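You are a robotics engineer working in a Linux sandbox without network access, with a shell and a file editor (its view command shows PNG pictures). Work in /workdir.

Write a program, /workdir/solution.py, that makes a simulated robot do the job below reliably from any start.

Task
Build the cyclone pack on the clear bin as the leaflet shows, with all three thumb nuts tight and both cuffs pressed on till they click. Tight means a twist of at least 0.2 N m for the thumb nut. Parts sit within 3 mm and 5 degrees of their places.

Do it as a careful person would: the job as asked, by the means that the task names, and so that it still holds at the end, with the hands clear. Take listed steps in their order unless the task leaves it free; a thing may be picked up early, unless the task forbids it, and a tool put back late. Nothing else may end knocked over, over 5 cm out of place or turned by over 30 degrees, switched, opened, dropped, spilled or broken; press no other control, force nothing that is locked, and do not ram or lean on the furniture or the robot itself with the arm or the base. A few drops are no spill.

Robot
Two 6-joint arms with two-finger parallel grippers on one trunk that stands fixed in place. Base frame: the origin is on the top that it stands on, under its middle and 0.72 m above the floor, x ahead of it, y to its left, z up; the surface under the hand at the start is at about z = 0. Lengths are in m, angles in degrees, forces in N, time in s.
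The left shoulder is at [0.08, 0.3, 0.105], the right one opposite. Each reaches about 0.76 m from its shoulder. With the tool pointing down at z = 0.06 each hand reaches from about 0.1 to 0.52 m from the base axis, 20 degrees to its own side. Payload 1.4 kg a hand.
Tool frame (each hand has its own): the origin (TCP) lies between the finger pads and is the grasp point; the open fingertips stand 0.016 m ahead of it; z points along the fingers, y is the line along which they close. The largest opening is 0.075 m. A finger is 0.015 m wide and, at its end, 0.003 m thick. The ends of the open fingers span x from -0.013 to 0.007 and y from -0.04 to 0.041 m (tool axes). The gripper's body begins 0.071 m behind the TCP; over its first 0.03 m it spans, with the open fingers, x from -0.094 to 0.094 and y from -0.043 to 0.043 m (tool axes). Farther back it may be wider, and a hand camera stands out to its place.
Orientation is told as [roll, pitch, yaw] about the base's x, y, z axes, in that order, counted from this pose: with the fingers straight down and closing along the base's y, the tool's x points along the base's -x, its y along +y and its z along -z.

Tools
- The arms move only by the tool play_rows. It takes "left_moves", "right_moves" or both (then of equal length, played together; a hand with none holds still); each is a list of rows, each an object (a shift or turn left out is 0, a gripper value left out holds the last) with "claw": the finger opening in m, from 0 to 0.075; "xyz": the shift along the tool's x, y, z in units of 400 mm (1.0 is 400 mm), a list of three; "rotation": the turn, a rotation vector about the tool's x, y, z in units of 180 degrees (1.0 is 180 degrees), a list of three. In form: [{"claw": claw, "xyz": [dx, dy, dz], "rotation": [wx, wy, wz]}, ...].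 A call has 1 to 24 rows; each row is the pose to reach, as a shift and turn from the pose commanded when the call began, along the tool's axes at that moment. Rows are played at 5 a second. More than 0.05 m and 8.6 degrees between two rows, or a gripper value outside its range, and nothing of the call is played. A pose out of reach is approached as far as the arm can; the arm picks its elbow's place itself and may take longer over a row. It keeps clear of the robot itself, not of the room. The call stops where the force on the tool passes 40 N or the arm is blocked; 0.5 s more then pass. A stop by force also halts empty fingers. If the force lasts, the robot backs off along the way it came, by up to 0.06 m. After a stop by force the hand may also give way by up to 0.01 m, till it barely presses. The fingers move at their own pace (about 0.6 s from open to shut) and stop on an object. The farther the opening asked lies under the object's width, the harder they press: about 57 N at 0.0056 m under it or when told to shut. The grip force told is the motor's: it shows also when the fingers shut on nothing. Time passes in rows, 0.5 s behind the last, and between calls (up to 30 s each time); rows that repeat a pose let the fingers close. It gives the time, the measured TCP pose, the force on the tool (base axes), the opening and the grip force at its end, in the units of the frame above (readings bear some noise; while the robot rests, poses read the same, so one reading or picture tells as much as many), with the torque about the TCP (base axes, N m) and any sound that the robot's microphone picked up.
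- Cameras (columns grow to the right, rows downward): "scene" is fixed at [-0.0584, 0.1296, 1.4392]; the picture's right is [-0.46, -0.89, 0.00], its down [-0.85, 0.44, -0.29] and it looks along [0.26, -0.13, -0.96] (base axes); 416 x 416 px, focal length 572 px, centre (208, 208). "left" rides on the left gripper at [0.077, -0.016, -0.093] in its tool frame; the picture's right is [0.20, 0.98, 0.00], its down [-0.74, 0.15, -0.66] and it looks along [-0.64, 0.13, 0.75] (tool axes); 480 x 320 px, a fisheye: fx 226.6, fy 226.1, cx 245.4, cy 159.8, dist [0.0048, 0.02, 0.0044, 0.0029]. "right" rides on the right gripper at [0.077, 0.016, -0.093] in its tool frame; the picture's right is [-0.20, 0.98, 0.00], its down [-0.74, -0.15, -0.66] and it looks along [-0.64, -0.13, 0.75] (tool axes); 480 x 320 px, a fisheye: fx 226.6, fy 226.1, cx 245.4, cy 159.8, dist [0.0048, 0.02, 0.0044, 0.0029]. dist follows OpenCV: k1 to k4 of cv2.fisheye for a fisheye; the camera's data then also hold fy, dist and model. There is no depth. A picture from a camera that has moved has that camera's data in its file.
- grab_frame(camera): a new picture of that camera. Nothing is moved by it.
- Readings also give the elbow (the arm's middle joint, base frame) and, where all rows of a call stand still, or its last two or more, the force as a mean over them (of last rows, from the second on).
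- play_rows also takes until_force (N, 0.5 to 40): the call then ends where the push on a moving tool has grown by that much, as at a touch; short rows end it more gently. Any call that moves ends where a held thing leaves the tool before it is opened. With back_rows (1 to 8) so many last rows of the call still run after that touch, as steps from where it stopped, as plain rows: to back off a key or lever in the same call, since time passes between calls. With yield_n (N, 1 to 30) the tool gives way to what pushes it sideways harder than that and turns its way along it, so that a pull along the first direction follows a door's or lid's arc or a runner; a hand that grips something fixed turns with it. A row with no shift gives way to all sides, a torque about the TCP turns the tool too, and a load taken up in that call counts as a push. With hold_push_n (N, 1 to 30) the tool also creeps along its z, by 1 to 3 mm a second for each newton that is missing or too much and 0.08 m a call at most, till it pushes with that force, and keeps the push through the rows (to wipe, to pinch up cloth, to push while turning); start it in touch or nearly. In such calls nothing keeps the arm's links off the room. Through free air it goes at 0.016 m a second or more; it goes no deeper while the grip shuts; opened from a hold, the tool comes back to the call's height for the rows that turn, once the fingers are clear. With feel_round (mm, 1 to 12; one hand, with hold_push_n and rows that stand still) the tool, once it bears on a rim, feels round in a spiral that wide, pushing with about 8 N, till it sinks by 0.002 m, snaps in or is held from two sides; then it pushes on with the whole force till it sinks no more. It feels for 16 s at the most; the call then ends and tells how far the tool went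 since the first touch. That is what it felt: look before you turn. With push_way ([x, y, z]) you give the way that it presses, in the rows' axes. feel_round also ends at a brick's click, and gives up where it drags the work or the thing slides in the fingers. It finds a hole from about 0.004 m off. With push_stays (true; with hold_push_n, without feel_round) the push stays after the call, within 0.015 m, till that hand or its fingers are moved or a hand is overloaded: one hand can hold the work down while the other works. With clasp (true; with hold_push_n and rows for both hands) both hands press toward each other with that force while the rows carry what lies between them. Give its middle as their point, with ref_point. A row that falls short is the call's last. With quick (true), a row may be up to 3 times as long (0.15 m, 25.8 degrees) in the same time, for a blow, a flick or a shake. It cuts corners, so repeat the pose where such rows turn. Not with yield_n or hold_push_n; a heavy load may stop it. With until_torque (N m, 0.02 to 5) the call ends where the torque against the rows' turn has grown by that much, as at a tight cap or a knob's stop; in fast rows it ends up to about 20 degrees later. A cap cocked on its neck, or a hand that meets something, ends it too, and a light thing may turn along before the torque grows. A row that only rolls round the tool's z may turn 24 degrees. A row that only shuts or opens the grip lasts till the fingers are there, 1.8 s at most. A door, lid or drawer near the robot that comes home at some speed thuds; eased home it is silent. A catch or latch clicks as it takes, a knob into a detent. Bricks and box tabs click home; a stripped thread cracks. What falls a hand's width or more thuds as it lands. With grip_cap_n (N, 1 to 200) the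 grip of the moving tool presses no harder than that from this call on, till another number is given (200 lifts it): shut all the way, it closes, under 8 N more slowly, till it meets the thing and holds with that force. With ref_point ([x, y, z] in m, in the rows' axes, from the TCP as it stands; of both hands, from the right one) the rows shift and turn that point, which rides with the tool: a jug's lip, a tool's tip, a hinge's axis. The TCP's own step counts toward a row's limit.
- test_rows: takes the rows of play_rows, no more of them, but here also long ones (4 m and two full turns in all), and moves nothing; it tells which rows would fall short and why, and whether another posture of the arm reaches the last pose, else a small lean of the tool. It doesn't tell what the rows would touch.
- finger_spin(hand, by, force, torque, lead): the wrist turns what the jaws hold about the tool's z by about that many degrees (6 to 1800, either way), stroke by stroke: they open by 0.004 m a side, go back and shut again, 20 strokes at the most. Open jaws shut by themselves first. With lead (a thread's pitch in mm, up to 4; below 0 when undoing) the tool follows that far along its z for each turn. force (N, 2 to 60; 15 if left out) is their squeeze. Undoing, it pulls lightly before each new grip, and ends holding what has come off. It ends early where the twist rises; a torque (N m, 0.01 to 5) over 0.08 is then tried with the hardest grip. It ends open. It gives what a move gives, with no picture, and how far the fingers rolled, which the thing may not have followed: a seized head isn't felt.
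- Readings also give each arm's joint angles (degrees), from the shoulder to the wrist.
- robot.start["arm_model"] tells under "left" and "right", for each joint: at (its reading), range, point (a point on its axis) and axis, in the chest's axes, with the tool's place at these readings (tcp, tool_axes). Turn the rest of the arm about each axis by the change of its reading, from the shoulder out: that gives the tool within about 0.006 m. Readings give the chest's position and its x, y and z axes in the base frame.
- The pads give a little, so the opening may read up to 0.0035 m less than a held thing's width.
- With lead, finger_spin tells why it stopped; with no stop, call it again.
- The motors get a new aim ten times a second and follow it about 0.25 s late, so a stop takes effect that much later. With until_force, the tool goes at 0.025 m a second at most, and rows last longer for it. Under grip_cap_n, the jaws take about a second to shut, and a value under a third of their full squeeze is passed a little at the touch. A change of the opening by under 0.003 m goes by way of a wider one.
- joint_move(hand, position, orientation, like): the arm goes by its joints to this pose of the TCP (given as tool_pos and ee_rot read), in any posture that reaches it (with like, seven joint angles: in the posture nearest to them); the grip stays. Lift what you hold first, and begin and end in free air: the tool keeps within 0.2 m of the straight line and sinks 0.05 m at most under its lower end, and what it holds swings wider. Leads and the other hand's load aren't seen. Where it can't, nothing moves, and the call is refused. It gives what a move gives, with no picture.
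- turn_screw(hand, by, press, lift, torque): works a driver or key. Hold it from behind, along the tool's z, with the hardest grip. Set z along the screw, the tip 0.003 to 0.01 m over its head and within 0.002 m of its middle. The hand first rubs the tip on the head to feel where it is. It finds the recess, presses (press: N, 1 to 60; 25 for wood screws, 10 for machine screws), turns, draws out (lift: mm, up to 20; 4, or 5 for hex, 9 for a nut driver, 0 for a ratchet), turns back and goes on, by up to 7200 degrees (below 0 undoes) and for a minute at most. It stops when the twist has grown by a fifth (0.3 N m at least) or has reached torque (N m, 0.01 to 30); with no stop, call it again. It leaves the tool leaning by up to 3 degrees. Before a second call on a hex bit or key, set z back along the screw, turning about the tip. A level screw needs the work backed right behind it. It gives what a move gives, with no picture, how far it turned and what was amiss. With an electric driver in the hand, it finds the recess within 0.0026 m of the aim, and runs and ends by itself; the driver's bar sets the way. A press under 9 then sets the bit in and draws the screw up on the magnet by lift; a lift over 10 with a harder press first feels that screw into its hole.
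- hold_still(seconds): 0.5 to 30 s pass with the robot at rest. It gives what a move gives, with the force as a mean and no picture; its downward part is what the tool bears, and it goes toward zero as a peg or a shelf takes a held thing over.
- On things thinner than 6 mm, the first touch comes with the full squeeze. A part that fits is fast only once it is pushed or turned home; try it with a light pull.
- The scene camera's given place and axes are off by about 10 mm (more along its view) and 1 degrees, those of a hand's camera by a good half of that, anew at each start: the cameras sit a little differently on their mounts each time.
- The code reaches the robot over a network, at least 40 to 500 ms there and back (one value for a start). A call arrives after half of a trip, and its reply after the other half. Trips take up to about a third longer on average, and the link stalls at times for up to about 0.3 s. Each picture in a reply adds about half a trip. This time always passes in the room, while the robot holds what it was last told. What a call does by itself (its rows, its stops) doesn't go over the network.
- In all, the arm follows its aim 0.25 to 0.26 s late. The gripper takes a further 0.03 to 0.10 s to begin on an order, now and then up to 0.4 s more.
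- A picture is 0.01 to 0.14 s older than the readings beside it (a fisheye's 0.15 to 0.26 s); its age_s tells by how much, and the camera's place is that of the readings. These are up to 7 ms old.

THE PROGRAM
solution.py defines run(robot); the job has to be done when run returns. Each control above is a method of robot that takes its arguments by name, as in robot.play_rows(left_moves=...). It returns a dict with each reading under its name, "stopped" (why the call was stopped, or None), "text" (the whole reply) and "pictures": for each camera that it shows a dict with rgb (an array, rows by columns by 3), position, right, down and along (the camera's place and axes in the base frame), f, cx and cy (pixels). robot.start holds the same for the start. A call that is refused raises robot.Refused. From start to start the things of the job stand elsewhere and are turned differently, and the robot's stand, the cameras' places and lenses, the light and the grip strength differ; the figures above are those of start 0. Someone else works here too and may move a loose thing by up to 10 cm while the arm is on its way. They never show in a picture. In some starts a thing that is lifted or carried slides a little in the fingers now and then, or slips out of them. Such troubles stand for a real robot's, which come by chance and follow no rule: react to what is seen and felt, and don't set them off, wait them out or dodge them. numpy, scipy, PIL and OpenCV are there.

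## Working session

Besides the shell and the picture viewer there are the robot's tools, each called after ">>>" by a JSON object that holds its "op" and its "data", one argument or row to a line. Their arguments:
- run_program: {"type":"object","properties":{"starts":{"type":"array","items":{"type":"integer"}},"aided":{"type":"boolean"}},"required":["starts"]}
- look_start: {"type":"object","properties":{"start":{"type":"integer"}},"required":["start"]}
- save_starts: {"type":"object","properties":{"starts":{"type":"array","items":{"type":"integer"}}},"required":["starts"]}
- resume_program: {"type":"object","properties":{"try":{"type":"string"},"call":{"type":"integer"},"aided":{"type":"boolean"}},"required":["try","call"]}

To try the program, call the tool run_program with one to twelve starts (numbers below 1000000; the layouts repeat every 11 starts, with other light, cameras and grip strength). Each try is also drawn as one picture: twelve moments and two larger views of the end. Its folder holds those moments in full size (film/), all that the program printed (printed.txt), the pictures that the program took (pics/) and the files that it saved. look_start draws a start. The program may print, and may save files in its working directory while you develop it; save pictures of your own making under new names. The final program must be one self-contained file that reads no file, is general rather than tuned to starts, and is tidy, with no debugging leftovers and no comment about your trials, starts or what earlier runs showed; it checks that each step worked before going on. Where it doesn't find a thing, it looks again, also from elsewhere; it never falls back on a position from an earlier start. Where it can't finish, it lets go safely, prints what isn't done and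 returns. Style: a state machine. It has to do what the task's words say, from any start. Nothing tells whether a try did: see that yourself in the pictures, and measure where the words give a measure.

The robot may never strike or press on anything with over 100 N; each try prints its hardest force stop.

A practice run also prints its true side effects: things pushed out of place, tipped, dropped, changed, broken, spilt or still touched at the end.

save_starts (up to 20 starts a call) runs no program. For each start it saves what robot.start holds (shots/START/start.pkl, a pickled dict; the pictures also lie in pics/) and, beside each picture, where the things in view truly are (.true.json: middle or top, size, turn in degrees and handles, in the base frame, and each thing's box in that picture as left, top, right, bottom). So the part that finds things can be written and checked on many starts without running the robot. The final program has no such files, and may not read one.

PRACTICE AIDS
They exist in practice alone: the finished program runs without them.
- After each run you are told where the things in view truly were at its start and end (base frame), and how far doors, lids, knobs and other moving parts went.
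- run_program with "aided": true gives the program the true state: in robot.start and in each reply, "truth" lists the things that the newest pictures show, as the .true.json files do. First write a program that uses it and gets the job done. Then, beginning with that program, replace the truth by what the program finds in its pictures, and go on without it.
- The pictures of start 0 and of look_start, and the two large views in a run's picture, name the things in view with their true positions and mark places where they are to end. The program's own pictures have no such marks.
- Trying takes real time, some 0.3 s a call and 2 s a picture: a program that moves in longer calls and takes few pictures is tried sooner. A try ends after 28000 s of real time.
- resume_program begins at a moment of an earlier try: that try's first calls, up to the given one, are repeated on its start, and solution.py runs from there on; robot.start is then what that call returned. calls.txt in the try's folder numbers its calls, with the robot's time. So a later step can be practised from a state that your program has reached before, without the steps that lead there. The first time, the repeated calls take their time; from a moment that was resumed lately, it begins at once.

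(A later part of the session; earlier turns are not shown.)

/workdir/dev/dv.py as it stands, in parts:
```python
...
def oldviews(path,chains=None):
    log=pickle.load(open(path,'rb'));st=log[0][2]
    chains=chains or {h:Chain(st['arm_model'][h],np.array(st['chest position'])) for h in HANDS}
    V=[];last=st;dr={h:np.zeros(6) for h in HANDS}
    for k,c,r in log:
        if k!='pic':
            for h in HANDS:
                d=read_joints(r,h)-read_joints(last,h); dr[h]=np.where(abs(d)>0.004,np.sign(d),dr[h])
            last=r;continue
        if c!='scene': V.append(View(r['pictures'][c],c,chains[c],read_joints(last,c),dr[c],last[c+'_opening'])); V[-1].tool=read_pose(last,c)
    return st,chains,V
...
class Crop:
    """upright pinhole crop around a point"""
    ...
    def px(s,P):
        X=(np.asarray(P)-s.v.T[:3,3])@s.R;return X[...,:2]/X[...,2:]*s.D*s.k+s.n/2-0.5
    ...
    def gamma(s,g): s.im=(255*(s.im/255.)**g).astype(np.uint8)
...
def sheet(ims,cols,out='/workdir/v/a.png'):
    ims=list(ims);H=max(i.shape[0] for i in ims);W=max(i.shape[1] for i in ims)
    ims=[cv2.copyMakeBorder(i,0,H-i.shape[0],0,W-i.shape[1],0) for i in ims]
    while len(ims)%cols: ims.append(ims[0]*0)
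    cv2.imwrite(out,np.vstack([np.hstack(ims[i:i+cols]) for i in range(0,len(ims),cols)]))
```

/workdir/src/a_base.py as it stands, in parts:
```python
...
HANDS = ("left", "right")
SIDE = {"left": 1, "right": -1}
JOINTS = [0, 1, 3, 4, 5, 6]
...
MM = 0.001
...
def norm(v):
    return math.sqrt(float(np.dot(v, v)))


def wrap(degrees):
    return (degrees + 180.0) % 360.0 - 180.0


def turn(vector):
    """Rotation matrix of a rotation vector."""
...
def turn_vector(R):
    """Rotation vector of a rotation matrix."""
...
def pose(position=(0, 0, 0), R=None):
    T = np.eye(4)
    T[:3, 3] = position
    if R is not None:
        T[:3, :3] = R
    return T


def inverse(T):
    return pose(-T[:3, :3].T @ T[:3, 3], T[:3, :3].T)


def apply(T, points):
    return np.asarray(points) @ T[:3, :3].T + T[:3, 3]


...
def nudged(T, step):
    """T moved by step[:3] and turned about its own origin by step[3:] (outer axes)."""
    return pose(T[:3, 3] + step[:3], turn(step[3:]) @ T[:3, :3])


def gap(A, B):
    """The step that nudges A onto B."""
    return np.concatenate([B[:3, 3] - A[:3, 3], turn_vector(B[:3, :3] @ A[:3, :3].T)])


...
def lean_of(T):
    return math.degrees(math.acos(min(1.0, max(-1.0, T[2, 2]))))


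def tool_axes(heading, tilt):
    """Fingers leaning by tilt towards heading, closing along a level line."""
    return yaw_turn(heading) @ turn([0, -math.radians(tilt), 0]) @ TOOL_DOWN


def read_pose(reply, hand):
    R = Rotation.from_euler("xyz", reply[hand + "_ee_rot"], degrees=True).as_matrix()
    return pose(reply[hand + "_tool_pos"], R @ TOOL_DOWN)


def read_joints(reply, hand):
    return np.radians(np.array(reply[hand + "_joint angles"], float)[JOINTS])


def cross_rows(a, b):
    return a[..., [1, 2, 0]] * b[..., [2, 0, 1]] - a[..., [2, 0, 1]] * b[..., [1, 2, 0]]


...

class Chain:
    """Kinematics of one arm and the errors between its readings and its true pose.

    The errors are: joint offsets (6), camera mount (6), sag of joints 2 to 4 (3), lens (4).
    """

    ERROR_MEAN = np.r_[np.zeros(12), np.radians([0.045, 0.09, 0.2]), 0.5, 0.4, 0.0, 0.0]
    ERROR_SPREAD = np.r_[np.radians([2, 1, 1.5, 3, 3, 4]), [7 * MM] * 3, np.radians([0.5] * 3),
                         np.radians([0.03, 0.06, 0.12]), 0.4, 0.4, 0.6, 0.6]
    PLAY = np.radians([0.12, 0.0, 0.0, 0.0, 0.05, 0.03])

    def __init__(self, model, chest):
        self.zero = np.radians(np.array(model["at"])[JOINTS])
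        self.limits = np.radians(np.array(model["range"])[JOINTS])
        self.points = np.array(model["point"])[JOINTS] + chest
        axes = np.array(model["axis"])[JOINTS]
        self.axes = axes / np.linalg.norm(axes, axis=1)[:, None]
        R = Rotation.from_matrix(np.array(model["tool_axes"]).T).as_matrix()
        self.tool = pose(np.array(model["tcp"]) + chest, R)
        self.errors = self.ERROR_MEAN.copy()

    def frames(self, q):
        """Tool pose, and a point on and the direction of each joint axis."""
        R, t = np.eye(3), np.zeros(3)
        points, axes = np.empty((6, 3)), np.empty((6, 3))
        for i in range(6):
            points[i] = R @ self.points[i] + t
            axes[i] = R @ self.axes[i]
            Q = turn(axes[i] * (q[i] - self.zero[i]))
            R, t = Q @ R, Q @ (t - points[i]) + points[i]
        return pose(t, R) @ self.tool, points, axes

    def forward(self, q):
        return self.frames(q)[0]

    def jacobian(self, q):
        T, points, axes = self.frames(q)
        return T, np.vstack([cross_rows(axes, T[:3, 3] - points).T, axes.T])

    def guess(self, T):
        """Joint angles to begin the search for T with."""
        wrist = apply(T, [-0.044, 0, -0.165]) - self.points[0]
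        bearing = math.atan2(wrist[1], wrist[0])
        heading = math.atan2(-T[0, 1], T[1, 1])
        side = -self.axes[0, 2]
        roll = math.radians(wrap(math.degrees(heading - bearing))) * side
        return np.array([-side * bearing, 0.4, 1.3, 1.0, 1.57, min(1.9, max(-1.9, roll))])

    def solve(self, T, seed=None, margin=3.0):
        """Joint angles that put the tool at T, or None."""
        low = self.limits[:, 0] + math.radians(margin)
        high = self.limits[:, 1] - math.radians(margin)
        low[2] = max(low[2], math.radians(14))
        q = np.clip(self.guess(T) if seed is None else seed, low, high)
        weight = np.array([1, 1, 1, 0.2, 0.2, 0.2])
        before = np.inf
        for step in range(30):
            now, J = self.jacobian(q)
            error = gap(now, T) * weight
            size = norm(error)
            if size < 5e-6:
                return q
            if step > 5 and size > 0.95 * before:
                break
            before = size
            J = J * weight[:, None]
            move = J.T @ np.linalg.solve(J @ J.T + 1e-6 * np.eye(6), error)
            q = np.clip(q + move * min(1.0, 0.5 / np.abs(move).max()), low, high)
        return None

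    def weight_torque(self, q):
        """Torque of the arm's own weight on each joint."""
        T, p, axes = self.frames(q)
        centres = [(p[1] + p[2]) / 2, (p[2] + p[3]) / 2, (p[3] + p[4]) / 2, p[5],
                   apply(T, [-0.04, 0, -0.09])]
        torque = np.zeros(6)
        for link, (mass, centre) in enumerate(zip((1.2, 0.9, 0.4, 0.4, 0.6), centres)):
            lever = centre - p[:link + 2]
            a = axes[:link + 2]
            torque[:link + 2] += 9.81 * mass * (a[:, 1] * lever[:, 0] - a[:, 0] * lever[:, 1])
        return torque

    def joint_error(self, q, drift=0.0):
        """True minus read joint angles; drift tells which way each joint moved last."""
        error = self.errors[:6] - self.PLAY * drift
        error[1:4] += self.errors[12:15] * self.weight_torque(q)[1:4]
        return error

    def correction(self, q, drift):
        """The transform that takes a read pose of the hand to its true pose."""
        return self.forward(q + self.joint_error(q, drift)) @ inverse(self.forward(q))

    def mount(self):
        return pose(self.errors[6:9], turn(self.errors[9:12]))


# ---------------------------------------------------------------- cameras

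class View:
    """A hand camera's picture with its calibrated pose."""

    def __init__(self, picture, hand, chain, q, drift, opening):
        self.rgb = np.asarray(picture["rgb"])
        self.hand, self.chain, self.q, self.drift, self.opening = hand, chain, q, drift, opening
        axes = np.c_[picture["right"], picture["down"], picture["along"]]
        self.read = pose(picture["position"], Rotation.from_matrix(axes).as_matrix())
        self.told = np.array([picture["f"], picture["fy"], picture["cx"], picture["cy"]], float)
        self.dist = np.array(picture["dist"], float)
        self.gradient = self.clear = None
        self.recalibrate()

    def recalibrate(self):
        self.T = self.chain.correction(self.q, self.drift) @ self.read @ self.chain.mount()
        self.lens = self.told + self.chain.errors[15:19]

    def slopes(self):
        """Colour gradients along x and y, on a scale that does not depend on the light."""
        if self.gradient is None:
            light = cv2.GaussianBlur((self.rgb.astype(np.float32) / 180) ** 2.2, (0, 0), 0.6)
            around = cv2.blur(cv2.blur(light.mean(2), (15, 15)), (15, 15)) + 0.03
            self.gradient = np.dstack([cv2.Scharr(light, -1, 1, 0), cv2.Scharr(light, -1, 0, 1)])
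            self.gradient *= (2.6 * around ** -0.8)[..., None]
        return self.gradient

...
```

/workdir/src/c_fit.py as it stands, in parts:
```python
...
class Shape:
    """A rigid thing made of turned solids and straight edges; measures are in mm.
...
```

```bash
cd /workdir; cp -r src src_old; python3 - <<'E'
s=open('src/a_base.py').read()
a=s.index('class Chain:');b=s.index('# ---------------------------------------------------------------- cameras')
new='''class Chain:
    """Kinematics of one arm and the errors between its readings and its true pose."""

    OFFSETS, MOUNT, SAG = slice(0, 6), slice(6, 12), slice(12, 16)
    LENS, BASE, LINKS = slice(16, 20), slice(20, 26), slice(26, 41)
    ERROR_MEAN = np.r_[np.zeros(12), np.radians([0.06, 0.16, 0.25, 0.5]), 0.5, 0.4, np.zeros(23)]
    ERROR_SPREAD = np.r_[np.radians([1, 1, 1.5, 3, 3, 4]), [7 * MM] * 3, np.radians([0.5] * 3),
                         np.radians([0.03, 0.07, 0.12, 0.3]), 0.4, 0.4, 0.6, 0.6,
                         6 * MM, 6 * MM, 3 * MM, np.radians([0.6, 0.6, 0.3]), [0.6 * MM] * 15]
    PLAY = np.radians([0.11, 0.02, 0.02, 0.02, 0.06, 0.03])

    def __init__(self, model, chest):
        self.zero = np.radians(np.array(model["at"])[JOINTS])
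        self.limits = np.radians(np.array(model["range"])[JOINTS])
        self.points = np.array(model["point"])[JOINTS] + chest
        axes = np.array(model["axis"])[JOINTS]
        self.axes = axes / np.linalg.norm(axes, axis=1)[:, None]
        R = Rotation.from_matrix(np.array(model["tool_axes"]).T).as_matrix()
        self.tool = pose(np.array(model["tcp"]) + chest, R)
        self.errors = self.ERROR_MEAN.copy()

    def frames(self, q, flawed=False):
        """Tool pose, a point on and the direction of each joint axis, and each link's turn."""
        R, t = np.eye(3), np.zeros(3)
        if flawed:
            base, links = self.errors[self.BASE], self.errors[self.LINKS].reshape(5, 3)
            R = turn(base[3:])
            t = self.points[0] + base[:3] - R @ self.points[0]
        points, axes, turns = np.empty((6, 3)), np.empty((6, 3)), []
        for i in range(6):
            points[i] = R @ self.points[i] + t
            axes[i] = R @ self.axes[i]
            Q = turn(axes[i] * (q[i] - self.zero[i]))
            R, t = Q @ R, Q @ (t - points[i]) + points[i]
            turns.append(R)
            if flawed and i < 5:
                t = t + R @ links[i]
        return pose(t, R) @ self.tool, points, axes, turns

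    def forward(self, q):
        """The pose of the tool as the robot reads and commands it."""
        return self.frames(q)[0]

    def true_angles(self, q, drift):
        """drift tells, from -1 to 1, on which side of its play each joint lies."""
        angles = q + self.errors[self.OFFSETS] - self.PLAY * drift
        angles[1:5] += self.errors[self.SAG] * self.weight_torque(q)[1:5]
        return angles

    def true_pose(self, q, drift=0.0):
        return self.frames(self.true_angles(q, drift), True)[0]

    def mount(self):
        error = self.errors[self.MOUNT]
        return pose(error[:3], turn(error[3:]))

    def error_slopes(self, q, camera):
        """How the camera's pose (6) and lens (4) change with each of the errors."""
        _, pivots, axes, turns = self.frames(self.true_angles(q, 0.0), True)
        eye, slopes = camera[:3, 3], np.zeros((10, len(self.errors)))
        joints = np.vstack([cross_rows(axes, eye - pivots).T, axes.T])
        slopes[:6, self.OFFSETS] = joints
        slopes[:6, self.MOUNT] = np.kron(np.eye(2), camera[:3, :3])
        slopes[:6, self.SAG] = joints[:, 1:5] * self.weight_torque(q)[1:5]
        slopes[6:, self.LENS] = np.eye(4)
        slopes[:6, self.BASE] = np.eye(6)
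        slopes[:3, self.BASE][:, 3:] = cross_rows(np.eye(3), eye - pivots[0]).T
        slopes[:3, self.LINKS] = np.hstack(turns[:5])
        return slopes

    def weight_torque(self, q):
        """Torque of the arm's own weight on each joint."""
        T, p, axes, _ = self.frames(q)
        centres = [(p[1] + p[2]) / 2, (p[2] + p[3]) / 2, (p[3] + p[4]) / 2, p[5],
                   apply(T, [-0.04, 0, -0.09])]
        torque = np.zeros(6)
        for link, (mass, centre) in enumerate(zip((1.2, 0.9, 0.4, 0.4, 0.6), centres)):
            lever = centre - p[:link + 2]
            a = axes[:link + 2]
            torque[:link + 2] += 9.81 * mass * (a[:, 1] * lever[:, 0] - a[:, 0] * lever[:, 1])
        return torque

    def jacobian(self, q, flawed=False):
        T, points, axes, _ = self.frames(q, flawed)
        return T, np.vstack([cross_rows(axes, T[:3, 3] - points).T, axes.T])

    def guess(self, T):
        """Joint angles to begin the search for T with."""
        wrist = apply(T, [-0.044, 0, -0.165]) - self.points[0]
        bearing = math.atan2(wrist[1], wrist[0])
        heading = math.atan2(-T[0, 1], T[1, 1])
        side = -self.axes[0, 2]
        roll = math.radians(wrap(math.degrees(heading - bearing))) * side
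        return np.array([-side * bearing, 0.4, 1.3, 1.0, 1.57, min(1.9, max(-1.9, roll))])

    def solve(self, T, seed=None, margin=3.0):
        """Joint readings at which the tool truly is at T, or None."""
        low = self.limits[:, 0] + math.radians(margin)
        high = self.limits[:, 1] - math.radians(margin)
        low[2] = max(low[2], math.radians(14))
        q = np.clip(self.guess(T) if seed is None else seed, low, high)
        weight = np.array([1, 1, 1, 0.2, 0.2, 0.2])
        flaw, before = self.true_angles(q, 0.0) - q, np.inf
        for step in range(30):
            now, J = self.jacobian(q + flaw, True)
            error = gap(now, T) * weight
            size = norm(error)
            if size < 1e-3 <= before:
                flaw = self.true_angles(q, 0.0) - q
            elif size < 2e-5:
                return q
            if step > 5 and size > 0.95 * before:
                break
            before = size
            J = J * weight[:, None]
            move = J.T @ np.linalg.solve(J @ J.T + 1e-6 * np.eye(6), error)
            q = np.clip(q + move * min(1.0, 0.5 / np.abs(move).max()), low, high)
        return None

    def fine_angles(self, q, T):
        """The joint readings q made finer by the reading T of the tool's pose."""
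        now, J = self.jacobian(q)
        weight = np.r_[[12.0] * 3, [1.0] * 3]
        J = J * weight[:, None]
        return q + np.linalg.solve(J.T @ J + np.eye(6), J.T @ (gap(now, T) * weight))


'''
s=s[:a]+new+s[b:]
a=s.index('    def __init__(self, picture');b=s.index('    def slopes(self)')
s=s[:a]+'''    def __init__(self, picture, hand, chain, q, drift, opening):
        self.rgb = np.asarray(picture["rgb"])
        self.hand, self.chain, self.q, self.drift, self.opening = hand, chain, q, drift, opening
        axes = np.c_[picture["right"], picture["down"], picture["along"]]
        read = pose(picture["position"], Rotation.from_matrix(axes).as_matrix())
        self.on_tool = inverse(chain.forward(q)) @ read
        self.told = np.array([picture["f"], picture["fy"], picture["cx"], picture["cy"]], float)
        self.dist = np.array(picture["dist"], float)
        self.gradient = self.clear = None
        self.recalibrate()

    def recalibrate(self):
        self.tool = self.chain.true_pose(self.q, self.drift)
        self.T = self.tool @ self.on_tool @ self.chain.mount()
        self.lens = self.told + self.chain.errors[Chain.LENS]

'''+s[b:]
open('src/a_base.py','w').write(s)
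E
cat > dev/k2.py <<'E'
from dv import *
# camera-on-tool consistency and calibration of start 0 from the stored true poses
st,V0,O,P=pickle.load(open('dev/v3.pkl','rb'))
ch={h:Chain(st['arm_model'][h],np.array(st['chest position'])) for h in HANDS}
for h in HANDS:
    c=ch[h];W=[v for v in V0 if v.hand==h]
    for v in W: v.q=c.fine_angles(v.q,v.tool);v.C=inverse(c.forward(v.q))@v.read
    G=np.array([gap(W[0].C,v.C) for v in W])*np.r_[[1e3]*3,[57.3]*3];print(h,'on-tool scatter',G.std(0).round(3))
    for it in range(5):
        H=np.diag(Chain.ERROR_SPREAD**-2);g=-(c.errors-Chain.ERROR_MEAN)*Chain.ERROR_SPREAD**-2;R=[]
        for v in W:
            T=c.true_pose(v.q,v.drift)@v.C@c.mount();J=c.error_slopes(v.q,T)[:6];r=gap(T,v.T);w=np.r_[[0.0004]*3,[0.0013]*3]**-2
            H+=J.T@(J*w[:,None]);g+=J.T@(w*r);R.append(r)
        c.errors+=np.linalg.solve(H,g)
    print((np.std(R,0)*np.r_[[1e3]*3,[57.3]*3]).round(2));e=c.errors
    print('off',np.degrees(e[:6]).round(2),'mount',(e[6:9]*1e3).round(1),np.degrees(e[9:12]).round(2),'sag',np.degrees(e[12:16]).round(2),'base',(e[20:23]*1e3).round(1),np.degrees(e[23:26]).round(2),'links',(e[26:]*1e3).round(1))
    T=pose([0.37,0,0.18],tool_axes(-40*SIDE[h],25));t=time.time();q=c.solve(T);print(time.time()-t,np.degrees(q).round(1),(gap(c.true_pose(q),T)*1e3).round(3))
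pickle.dump(({h:ch[h].errors for h in HANDS},O),open('dev/cal0.pkl','wb'))
E
python3 dev/k2.py
```

```text
left on-tool scatter [0.454 0.447 0.427 0.079 0.067 0.065]
[0.32 0.37 0.38 0.07 0.07 0.1 ]
off [-0.    0.09 -0.57 -1.3   0.    6.3 ] mount [ -1.8  -1.6 -13.5] [-0.51  0.42  0.18] sag [0.07 0.14 0.22 0.55] base [-6.5  6.2 -0.1] [-0.07 -1.1   0.  ] links [ 0.  -0.1 -0.   0.3 -0.1  0.5  1.4 -0.1  0.1  0.5 -0.1 -0.4  0.5  0.2  0.1]
0.002127408981323242 [43.8 26.1 60.9 69.3 91.  -2.5] [-0.     0.001 -0.001  0.003  0.003  0.   ]
right on-tool scatter [0.45  0.448 0.404 0.062 0.062 0.087]
[0.24 0.3  0.22 0.05 0.06 0.07]
off [-0.54 -0.66 -0.43  2.32 -2.11  0.92] mount [-3.7  4.7  0.3] [-0.16 -0.07 -0.03] sag [0.07 0.14 0.37 0.95] base [ 8.3 -3.8 -2.4] [-0.05 -0.42 -0.05] links [-0.4  0.1 -0.1  0.1  0.1  0.3  1.1  0.1  0.1  0.4  0.1 -0.8  0.4  0.2  0. ]
0.002096891403198242 [45.9 23.2 64.4 65.  94.1  4. ] [ 0.    -0.001  0.001 -0.002 -0.005 -0.002]
```

```bash
cd /workdir; cat > dev/k3.py <<'E'
from dv import *
st,V0,O,P=pickle.load(open('dev/v3.pkl','rb'))
ch={h:Chain(st['arm_model'][h],np.array(st['chest position'])) for h in HANDS}
for h in HANDS:
    c=ch[h];W=[v for v in V0 if v.hand==h]
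    for v in W: v.q=c.fine_angles(v.q,v.tool);v.C=inverse(c.forward(v.q))@v.read
    C=nudged(W[0].C,np.mean([gap(W[0].C,v.C) for v in W],0));print(C.round(5))
    for v in W[:6]+W[-6:]: print((gap(C,v.C)*np.r_[[1e3]*3,[57.3]*3]).round(2), (gap(c.forward(v.q),v.tool)*np.r_[[1e3]*3,[57.3]*3]).round(2))
    for mode in (0,1,2):
      for it in range(5):
        H=np.diag(Chain.ERROR_SPREAD**-2);g=-(c.errors-Chain.ERROR_MEAN)*Chain.ERROR_SPREAD**-2;R=[]
        for v in W:
            T=c.true_pose(v.q,v.drift)@[v.C,C,nudged(C,gap(C,v.C)/2)][mode]@c.mount();J=c.error_slopes(v.q,T)[:6];r=gap(T,v.T);w=np.r_[[0.0004]*3,[0.0013]*3]**-2
            H+=J.T@(J*w[:,None]);g+=J.T@(w*r);R.append(r)
        c.errors+=np.linalg.solve(H,g)
      print(mode,(np.std(R,0)*np.r_[[1e3]*3,[57.3]*3]).round(2))
E
python3 dev/k3.py
```

```text
[[ 0.20279 -0.73892 -0.64255  0.07731]
 [ 0.97922  0.1528   0.13332 -0.01629]
 [-0.00033 -0.65624  0.75455 -0.09362]
 [ 0.       0.       0.       1.     ]]
[-0.33 -0.   -0.14  0.01  0.02 -0.03] [ 0.03 -0.02  0.01  0.03  0.04  0.01]
[-0.19  0.13 -0.05 -0.02  0.07  0.01] [ 0.   -0.    0.03  0.06  0.01 -0.01]
[-0.78 -1.55 -0.59  0.12  0.1  -0.01] [ 0.02 -0.02  0.01  0.04  0.   -0.03]
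[-0.07 -0.32 -0.23 -0.01 -0.02  0.03] [-0.    0.02  0.01 -0.01  0.01 -0.02]
[ 0.95  0.57  0.58  0.32 -0.09  0.27] [ 0.01 -0.02  0.01  0.01  0.05  0.05]
[-0.06  0.29 -0.08  0.02  0.08 -0.05] [ 0.02  0.    0.03  0.03  0.04 -0.02]
[-0.22  1.54  1.36 -0.17 -0.19 -0.06] [-0.01 -0.01  0.02  0.   -0.02  0.03]
[-0.15  0.41 -0.04  0.1  -0.01 -0.09] [-0.01 -0.02  0.03  0.03  0.    0.01]
[-0.43 -0.35  0.06 -0.04 -0.03 -0.03] [-0.05 -0.01  0.02  0.03 -0.03  0.07]
[ 0.15  0.03  0.23 -0.07  0.02  0.03] [ 0.01 -0.   -0.    0.01  0.04 -0.04]
[-0.04  0.54  0.65  0.11 -0.07  0.01] [ 0.01 -0.03  0.04  0.05  0.07  0.05]
[-0.3  -0.09 -0.16 -0.05 -0.01 -0.01] [-0.01 -0.02 -0.01 -0.03 -0.02  0.03]
0 [0.32 0.37 0.38 0.07 0.07 0.1 ]
1 [0.37 0.41 0.4  0.07 0.07 0.1 ]
2 [0.31 0.35 0.33 0.06 0.06 0.1 ]
[[-0.20256 -0.73841 -0.64321  0.07759]
 [ 0.97927 -0.15309 -0.13265  0.01573]
 [-0.00052 -0.65674  0.75411 -0.09281]
 [ 0.       0.       0.       1.     ]]
[ 0.42  0.43 -0.23 -0.04 -0.01 -0.03] [ 0.03  0.   -0.    0.02  0.05  0.02]
[ 0.15 -1.15  0.53 -0.04 -0.02  0.11] [-0.01  0.01  0.01 -0.01  0.02 -0.03]
[-0.3  -0.05  0.05 -0.06  0.02 -0.  ] [-0.01 -0.01 -0.01 -0.01 -0.03 -0.  ]
[-0.04  0.19 -0.01 -0.02  0.02  0.05] [ 0.01 -0.03 -0.    0.02 -0.01 -0.  ]
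[-0.31 -0.62  0.26  0.12 -0.07  0.15] [-0.   -0.01  0.02 -0.01 -0.    0.03]
[-0.56  0.31 -0.19 -0.04  0.01  0.06] [-0.02 -0.02 -0.01  0.04 -0.05  0.03]
[-0.39  0.24  0.07 -0.01 -0.07 -0.01] [-0.01  0.   -0.    0.02 -0.03 -0.02]
[0.4  0.06 1.43 0.11 0.06 0.07] [-0.01 -0.01  0.02  0.    0.02  0.03]
[ 0.54  0.04 -0.05  0.09 -0.03  0.01] [ 0.01 -0.    0.01 -0.02  0.    0.02]
[-0.77  0.73 -0.04  0.02  0.06 -0.01] [-0.02 -0.01  0.03 -0.02 -0.03  0.02]
[-0.13 -0.44  0.12 -0.   -0.06 -0.12] [-0.04 -0.06 -0.    0.01  0.    0.09]
[ 0.06  0.06 -0.24  0.05  0.01  0.  ] [-0.04  0.    0.   -0.   -0.03 -0.01]
0 [0.24 0.3  0.22 0.05 0.06 0.07]
1 [0.49 0.38 0.4  0.06 0.08 0.12]
2 [0.34 0.29 0.27 0.05 0.07 0.09]
```

```bash
cd /workdir; cat > src/d_parts.py <<'E'


# ---------------------------------------------------------------- the parts (mm)

def ring(count, radius, first=0.0):
    angles = np.radians(first + 360.0 * np.arange(count) / count)
    return [(radius * math.cos(a), radius * math.sin(a)) for a in angles]


EARS = ring(3, 70.1)
CONE_HOLES = ring(6, 38.1, 30.0)
INLET = (-81.2, 0.0)


def pipe(inner, outer, low, high):
    return [(inner, low), (outer, low), (outer, high), (inner, high, 1), (inner, low)]


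def plate_shape(low, high, ear_high, hole, hub):
    holes = [(x, y, hole) for x, y in CONE_HOLES] if hole else []
    solids = [(0, 0, [(0, low), (56.2, low), (56.2, high)] + hub)]
    solids += [(x, y, pipe(3.3, 8.35, low, ear_high)) for x, y in EARS]
    solids += [(x, y, [(r + 0.01, high), (r, high), (r, low), (r + 0.01, low)]) for x, y, r in holes]
    return Shape(solids, holes)


def plate_bulk(high, ear_low, ear_high, *hub):
    return [(0, 0, 0, 56.2, 0, high), *[(x, y, 0, 8.4, ear_low, ear_high) for x, y in EARS],
            *[(0, 0, 0, r, 0, z) for r, z in hub]]


class Kind:
    """A sort of part.

    bulk lists rings (x, y, inner, outer, low, high) that enclose it. It is gripped where it is
    width wide, with the fingertips at the height tips. seat is the height of its foot in the
    pack, and entry the height at which its foot begins to meet what guides it.
    """

    def __init__(self, name, shape, bulk, width=0.0, tips=0.0, seat=0.0, entry=0.0):
        self.name, self.shape, self.bulk = name, shape, np.array(bulk, float) * MM
        self.width, self.tips, self.seat, self.entry = width * MM, tips * MM, seat * MM, entry * MM
        self.height = self.bulk[:, 5].max()
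        self.radius = (np.hypot(self.bulk[:, 0], self.bulk[:, 1]) + self.bulk[:, 3]).max()
        self.eared = self.radius > 0.06
        points = []
        for x, y, _, outer, low, high in self.bulk:
            for radius in np.arange(outer, 0, -0.014):
                for z in np.linspace(low, high, 2 + int((high - low) / 0.02) * (radius == outer)):
                    points += [(x + u, y + v, z) for u, v in ring(max(4, int(radius / 0.002)), radius)]
        self.skin = np.array(points)


def turned(profile):
    return Shape([(0, 0, profile)])


TUBE = Kind("red dust tube",
            turned([(0, 0), (15.8, 0), (15.8, 22.8), (23.9, 22.8), (23.9, 26), (15.9, 26), (15.9, 78),
                    (13, 78, 1), (13, 20), (0, 20)]),
            [(0, 0, 0, 16, 0, 78), (0, 0, 0, 24, 22, 26)], width=32, tips=57, seat=12, entry=27)
INLET_CUFF = Kind("green inlet cuff",
                  turned([(11, 0), (16.2, 0), (16.2, 33), (14.5, 36), (11, 36, 1), (11, 0)]),
                  [(0, 0, 0, 16.3, 0, 36)], width=31, tips=13, seat=62, entry=71)
SHROUD = Kind("mesh shroud",
              turned([(0, 0), (28.2, 0), (28.2, 52), (26, 52), (25.9, 49.4), (16.6, 49.4, 1),
                      (16.6, 20), (0, 20)]),
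              [(0, 0, 0, 28.2, 0, 52)], width=56, tips=36, seat=38, entry=90)
CARRIER = Kind("black cone carrier", plate_shape(0, 5, 19, 10.6, [(7.55, 5), (7.55, 43), (0, 43)]),
               plate_bulk(5, 0, 19, (7.6, 43)), width=15, tips=20, seat=104, entry=145)
CONE = Kind("purple cone",
            turned([(0, 0), (4.2, 0), (11, 30), (12.45, 30), (12.45, 44), (9.9, 44, 1), (2, 3), (0, 3)]),
            [(0, 0, 0, 12.5, 30, 44), (0, 0, 0, 10.5, 15, 30), (0, 0, 0, 7.5, 0, 15)],
            width=25, tips=30, seat=79, entry=109)
GASKET = Kind("orange gasket",
              plate_shape(0, 4.2, 4.2, 6.35, [(12.2, 4.2), (12.2, 15.3), (8.5, 15.3, 1), (8.5, 1), (0, 1)]),
              plate_bulk(4.2, 0, 4.2, (12.2, 15.3)), width=24, tips=6.5, seat=123, entry=147)
PLATE = Kind("grey vortex plate",
             plate_shape(12, 16, 16, 3.3, [(16.2, 16), (16.2, 36), (13, 36, 1), (13, 17), (0, 17)]),
             plate_bulk(16, 12, 16, (16.3, 36)), width=32, tips=19, seat=115, entry=135)
FILTER = Kind("white pleated filter", turned(pipe(17.1, 22.2, 0, 32)),
              [(0, 0, 0, 22.4, 0, 32)], width=44, tips=12, seat=131, entry=151)
SLEEVE = Kind("blue foam sleeve", turned(pipe(23.1, 28.9, 0, 31)),
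              [(0, 0, 0, 29, 0, 31)], width=57, tips=11, seat=131, entry=163)
LID = Kind("purple filter lid",
           plate_shape(0, 4.3, 4.3, 0, [(33.3, 4.3), (33.3, 33.7), (29.1, 38.6), (16.4, 38.6), (16.4, 50),
                                        (10.6, 50), (10.6, 60), (8.5, 60, 1), (8.5, 40), (0, 40)]),
           plate_bulk(4.3, 0, 4.3, (33.4, 38.6), (16.4, 50), (11, 60)), width=32, tips=40.5,
           seat=131, entry=163)
NUT = Kind("thumb nut",
           turned([(0, 0), (12.45, 0), (12.45, 14.5), (5.6, 14.5), (5.1, 15.5, 1), (0, 15.5)]),
           [(0, 0, 0, 12.6, 0, 15)], width=25, tips=3.5, seat=135, entry=145)
OUTLET_CUFF = Kind("yellow outlet cuff",
                   turned([(10.6, 0), (16, 0), (16, 14), (14.8, 14), (14.8, 28), (10.6, 28, 1), (10.6, 0)]),
                   [(0, 0, 0, 16.1, 0, 28)], width=31, tips=7, seat=181, entry=191)

SQUARE = [(75.3, 75.3, 5), (-75.3, 75.3, 5), (-75.3, -75.3, 5), (75.3, -75.3, 5)]
BIN = Kind("clear bin",
           Shape([(0, 0, [(53, 98.7), (57, 98.7), (57, 104), (53, 104), (53, 98.7)]),
                  (0, 0, [(0, 11.5), (11.4, 11.5), (11.4, 26.5, 1), (0, 26.5)]),
                  (0, 0, [(61.1, 5), (61.1, 22.1, 1), (56.1, 22.1), (56.1, 11.5, 1), (0, 11.5)]),
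                  (*INLET, [(0, 33), (16.3, 33), (16.3, 62), (11.4, 62, 1), (11.4, 70.7), (0, 70.7)]),
                  *[(x, y, [(0, 92.5), (8.4, 92.5), (8.4, 104), (3, 104), (3, 144.5), (0, 144.5)])
                    for x, y in EARS]],
                 lines=list(zip(SQUARE, SQUARE[1:] + SQUARE[:1]))),
           [(0, 0, 0, 75, 0, 7), *[(x, y, 0, 30, 0, 8) for x, y in ring(4, 75, 45)],
            (0, 0, 53, 57, 0, 104), (0, 0, 53, 61, 0, 22), (0, 0, 0, 11.4, 0, 27),
            (*INLET, 0, 16.3, 33, 62), (*INLET, 0, 11.4, 62, 71), (-68, 0, 0, 15, 33, 62),
            *[(x, y, 0, 8.4, 92, 104) for x, y in EARS], *[(x, y, 0, 3, 104, 145) for x, y in EARS]])
RACK = Kind("wooden rack", Shape([]),
            [(x, y, 0, 27, 0, 40) for x in (-37, 0, 37) for y in (-19, 19)])


class Thing:
    """A part in the room and its pose."""

    def __init__(self, kind, T):
        self.kind, self.T, self.fitted = kind, T, False

    def bulk(self):
        """Upright rings that enclose it."""
        rings = self.kind.bulk.copy()
        if lean_of(self.T) < 8:
            rings[:, :2] = apply(self.T, np.c_[rings[:, :2], rings[:, 4:].mean(1)])[:, :2]
            rings[:, 4:] += self.T[2, 3]
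            return rings
        points = apply(self.T, self.kind.skin)
        size = 4 * MM
        return np.c_[points[:, :2], np.tile([0, size], (len(points), 1)), points[:, 2:] + [-size, 0]]


def distances(spheres, rings):
    """Gap between each sphere (x, y, z, r) and the nearest of the rings."""
    low, high = spheres[:, :3].min(0) - 0.07, spheres[:, :3].max(0) + 0.07
    near = (rings[:, :2] + rings[:, 3:4] > low[:2]).all(1) & (rings[:, :2] - rings[:, 3:4] < high[:2]).all(1)
    rings = rings[near & (rings[:, 5] > low[2])]
    x, y, z = spheres.T[:3, :, None]
    out = np.hypot(x - rings[:, 0], y - rings[:, 1])
    radial = np.maximum(np.where(rings[:, 2] > 0, rings[:, 2] - out, -1.0), out - rings[:, 3])
    axial = np.maximum(rings[:, 4] - z, z - rings[:, 5])
    outside = np.hypot(np.maximum(radial, 0), np.maximum(axial, 0))
    gaps = (outside + np.minimum(np.maximum(radial, axial), 0)).min(1, initial=0.1)
    return gaps - spheres[:, 3]
E
cat > src/e_arm.py <<'E'


# ---------------------------------------------------------------- the hand's body

def finger_spheres():
    """One finger in the tool frame, with y counted outwards from its pad."""
    spheres = []
    for z in (14.5, 11, 7, 2.5, -3, -9, -16, -24, -33, -44, -56):
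        radius = np.interp(-z, [-16, 12, 45, 60], [3, 7.6, 22, 25]) / 2
        back = np.interp(-z, [-16, -8, 40, 60], [-6, -12, -55, -75]) + radius
        front = 7 - radius
        count = 2 + int((front - back) / max(4.5, 1.5 * radius))
        spheres += [(x, radius, z, radius) for x in np.linspace(back, front, count)]
    return np.array(spheres) * MM


FINGER = finger_spheres()
PALM = np.array([(x, y, -79, 13) for x in (-82, -56, -30, -4) for y in (-32, -11, 11, 32)]
                + [(-44, 0, -112, 44), (-44, 0, -150, 40)]) * MM
CAMERA = np.array([(77, -16, -97, 22), (55, -12, -104, 10), (35, -8, -110, 10), (15, -4, -116, 10)]) * MM


def hand_spheres(hand, opening):
    finger = FINGER + [0, opening / 2, 0, 0]
    return np.vstack([finger, finger * [1, -1, 1, 1], PALM, CAMERA * [1, SIDE[hand], 1, 1]])


def placed_spheres(T, spheres):
    return np.c_[apply(T, spheres[:, :3]), spheres[:, 3]]


# ---------------------------------------------------------------- moving an arm

class Arm:
    """One arm: what it reads, what it was told, and moves in true coordinates."""

    def __init__(self, rig, hand):
        start = rig.robot.start
        self.rig, self.hand = rig, hand
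        self.chain = Chain(start["arm_model"][hand], np.array(start["chest position"]))
        self.q = read_joints(start, hand)
        self.drift = np.zeros(6)
        self.read(start)
        self.command = self.chain.forward(self.q)
        self.claw = self.opening

    def read(self, reply):
        self.follow(self.chain.fine_angles(read_joints(reply, self.hand), read_pose(reply, self.hand)))
        self.opening = reply[self.hand + "_opening"]
        self.force = np.array(reply[self.hand + "_force"])
        self.moment = np.array(reply[self.hand + "_moment"])

    def follow(self, q):
        self.drift = np.clip(self.drift + (q - self.q) / Chain.PLAY, -1, 1)
        self.q = q

    def pose(self):
        """Where the tool truly is."""
        return self.chain.true_pose(self.q, self.drift)

    def rows(self, commands, claw=None):
        """Rows for play_rows that lead through the commanded poses."""
        rows, back = [], inverse(self.command)
        for T in commands:
            step = back @ T
            rows.append({"xyz": (step[:3, 3] / 0.4).tolist(),
                         "rotation": (turn_vector(step[:3, :3]) / math.pi).tolist()})
            if claw is not None:
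                rows[-1]["claw"] = float(np.clip(claw, 0, 0.075))
        return rows

    def play(self, commands, claw=None, **options):
        """Plays the commanded poses; returns the last reply."""
        self.claw = self.claw if claw is None else claw
        for first in range(0, len(commands), 24):
            chunk = commands[first:first + 24]
            reply = self.rig.call("play_rows", **{self.hand + "_moves": self.rows(chunk, claw)}, **options)
            self.command = chunk[-1]
            if reply["stopped"] or "hold_push_n" in options or "yield_n" in options:
                self.command = self.chain.forward(self.q)
            if reply["stopped"]:
                break
        return reply

    def along(self, path, pace=1.0):
        """Commanded poses, a row apart, that follow a path of joint angles and ease in and out."""
        fine = [path[0]]
        for a, b in zip(path, path[1:]):
            count = 1 + int(np.abs(b - a).max() / 0.04)
            fine += [a + (b - a) * k / count for k in range(1, count + 1)]
        poses = [self.chain.forward(q) for q in fine]
        steps = [gap(A, B) for A, B in zip(poses, poses[1:])]
        length = np.cumsum([0] + [max(norm(s[:3]) / 0.04, norm(s[3:]) / 0.13, 1e-9) for s in steps]) / pace
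        count = int(length[-1]) + 3
        speed = np.minimum(1.0, 0.4 * np.minimum(np.arange(count) + 1, count - np.arange(count)))
        marks = np.cumsum(speed) / speed.sum() * length[-1]
        return [self.chain.forward(np.array([np.interp(m, length, joint) for joint in np.array(fine).T]))
                for m in marks]

    def travel(self, path, claw=None, pace=1.0):
        """Follows a path of joint angles; returns whether nothing stopped it."""
        commands = self.along([self.q, *path], pace)
        return not self.play(commands + commands[-1:] * 2, claw)["stopped"]

    def line(self, step, row=0.01):
        """Commanded poses that go on by step (shift and turn) from the present command."""
        count = 1 + int(max(norm(step[:3]) / row, norm(step[3:]) / (8 * row)))
        return [nudged(self.command, step * k / count) for k in range(1, count + 1)]

    def shift(self, shift, row=0.01, **options):
        return self.play(self.line(np.r_[shift, 0, 0, 0], row), **options)

    def glide(self, T, row=0.01, **options):
        """Goes straight to the true pose T, as far as the joints' friction lets it."""
        aim = self.chain.forward(self.q) @ inverse(self.chain.true_pose(self.q)) @ T
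        return self.play(self.line(gap(self.command, aim), row), **options)

    def settle(self, T, within, tries=4):
        """Nudges the tool until its point is within (level, upright, turn) of T."""
        for _ in range(tries + 1):
            miss = gap(self.pose(), T)
            if norm(miss[:2]) < within[0] and abs(miss[2]) < within[1] and norm(miss[3:]) < within[2]:
                return True
            if _ < tries:
                commands = self.line(0.8 * miss, max(1e-4, 0.51 * norm(miss[:3])))[-3:]
                self.play(commands + commands[-1:])
        return False

    def grip(self, claw, **options):
        return self.play([self.command] * 3, claw, **options)

    def look(self):
        time.sleep(0.25)
        picture = self.rig.call("grab_frame", camera=self.hand)["pictures"][self.hand]
        return View(picture, self.hand, self.chain, self.q, self.drift, self.opening)

    def link_spheres(self, q):
        _, points, _, _ = self.chain.frames(q, True)
        centres = [points[2] + (points[3] - points[2]) * share for share in (0, 0.25, 0.5, 0.75, 1)]
        return np.c_[centres + [points[4], points[5]], [0.05, 0.04, 0.04, 0.04, 0.045, 0.042, 0.042]]

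    def spheres(self):
        return np.vstack([placed_spheres(self.pose(), hand_spheres(self.hand, self.opening)),
                          self.link_spheres(self.q)])


class Rig:
    """The robot with its two arms."""

    def __init__(self, robot):
        self.robot = robot
        self.arms = {hand: Arm(self, hand) for hand in HANDS}

    def call(self, name, **arguments):
        reply = getattr(self.robot, name)(**arguments)
        if "left_tool_pos" in reply:
            for arm in self.arms.values():
                arm.read(reply)
        return reply
E
cat > dev/h5.py <<'E'
from dv import *
E_,O=pickle.load(open('dev/cal0.pkl','rb'))
st,ch,V=oldviews('runs/005_start0/log.pkl')
for h in HANDS: ch[h].errors=E_[h]
for v in V: v.recalibrate()
R=[v for v in V if v.hand=='right'];L=[v for v in V if v.hand=='left']
ims=[]
for v in R[-6:-4]:
    T=L[-4].tool;c=Crop(v,apply(T,[0,0,-.06]),0.13,700);c.gamma(0.6)
    for s in np.vstack([placed_spheres(T,hand_spheres('left',0.075))]):
        u=c.px(s[:3]);cv2.circle(c.im,(int(u[0]),int(u[1])),int(s[3]*c.k*c.D/norm(s[:3]-v.T[:3,3])),(0,255,0),1)
    ims.append(c.im)
sheet(ims,2)
E
sed -i 's/; V\[-1\].tool=read_pose(last,c)//' dev/dv.py; python3 dev/h5.py
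```

```text
(no output)
```

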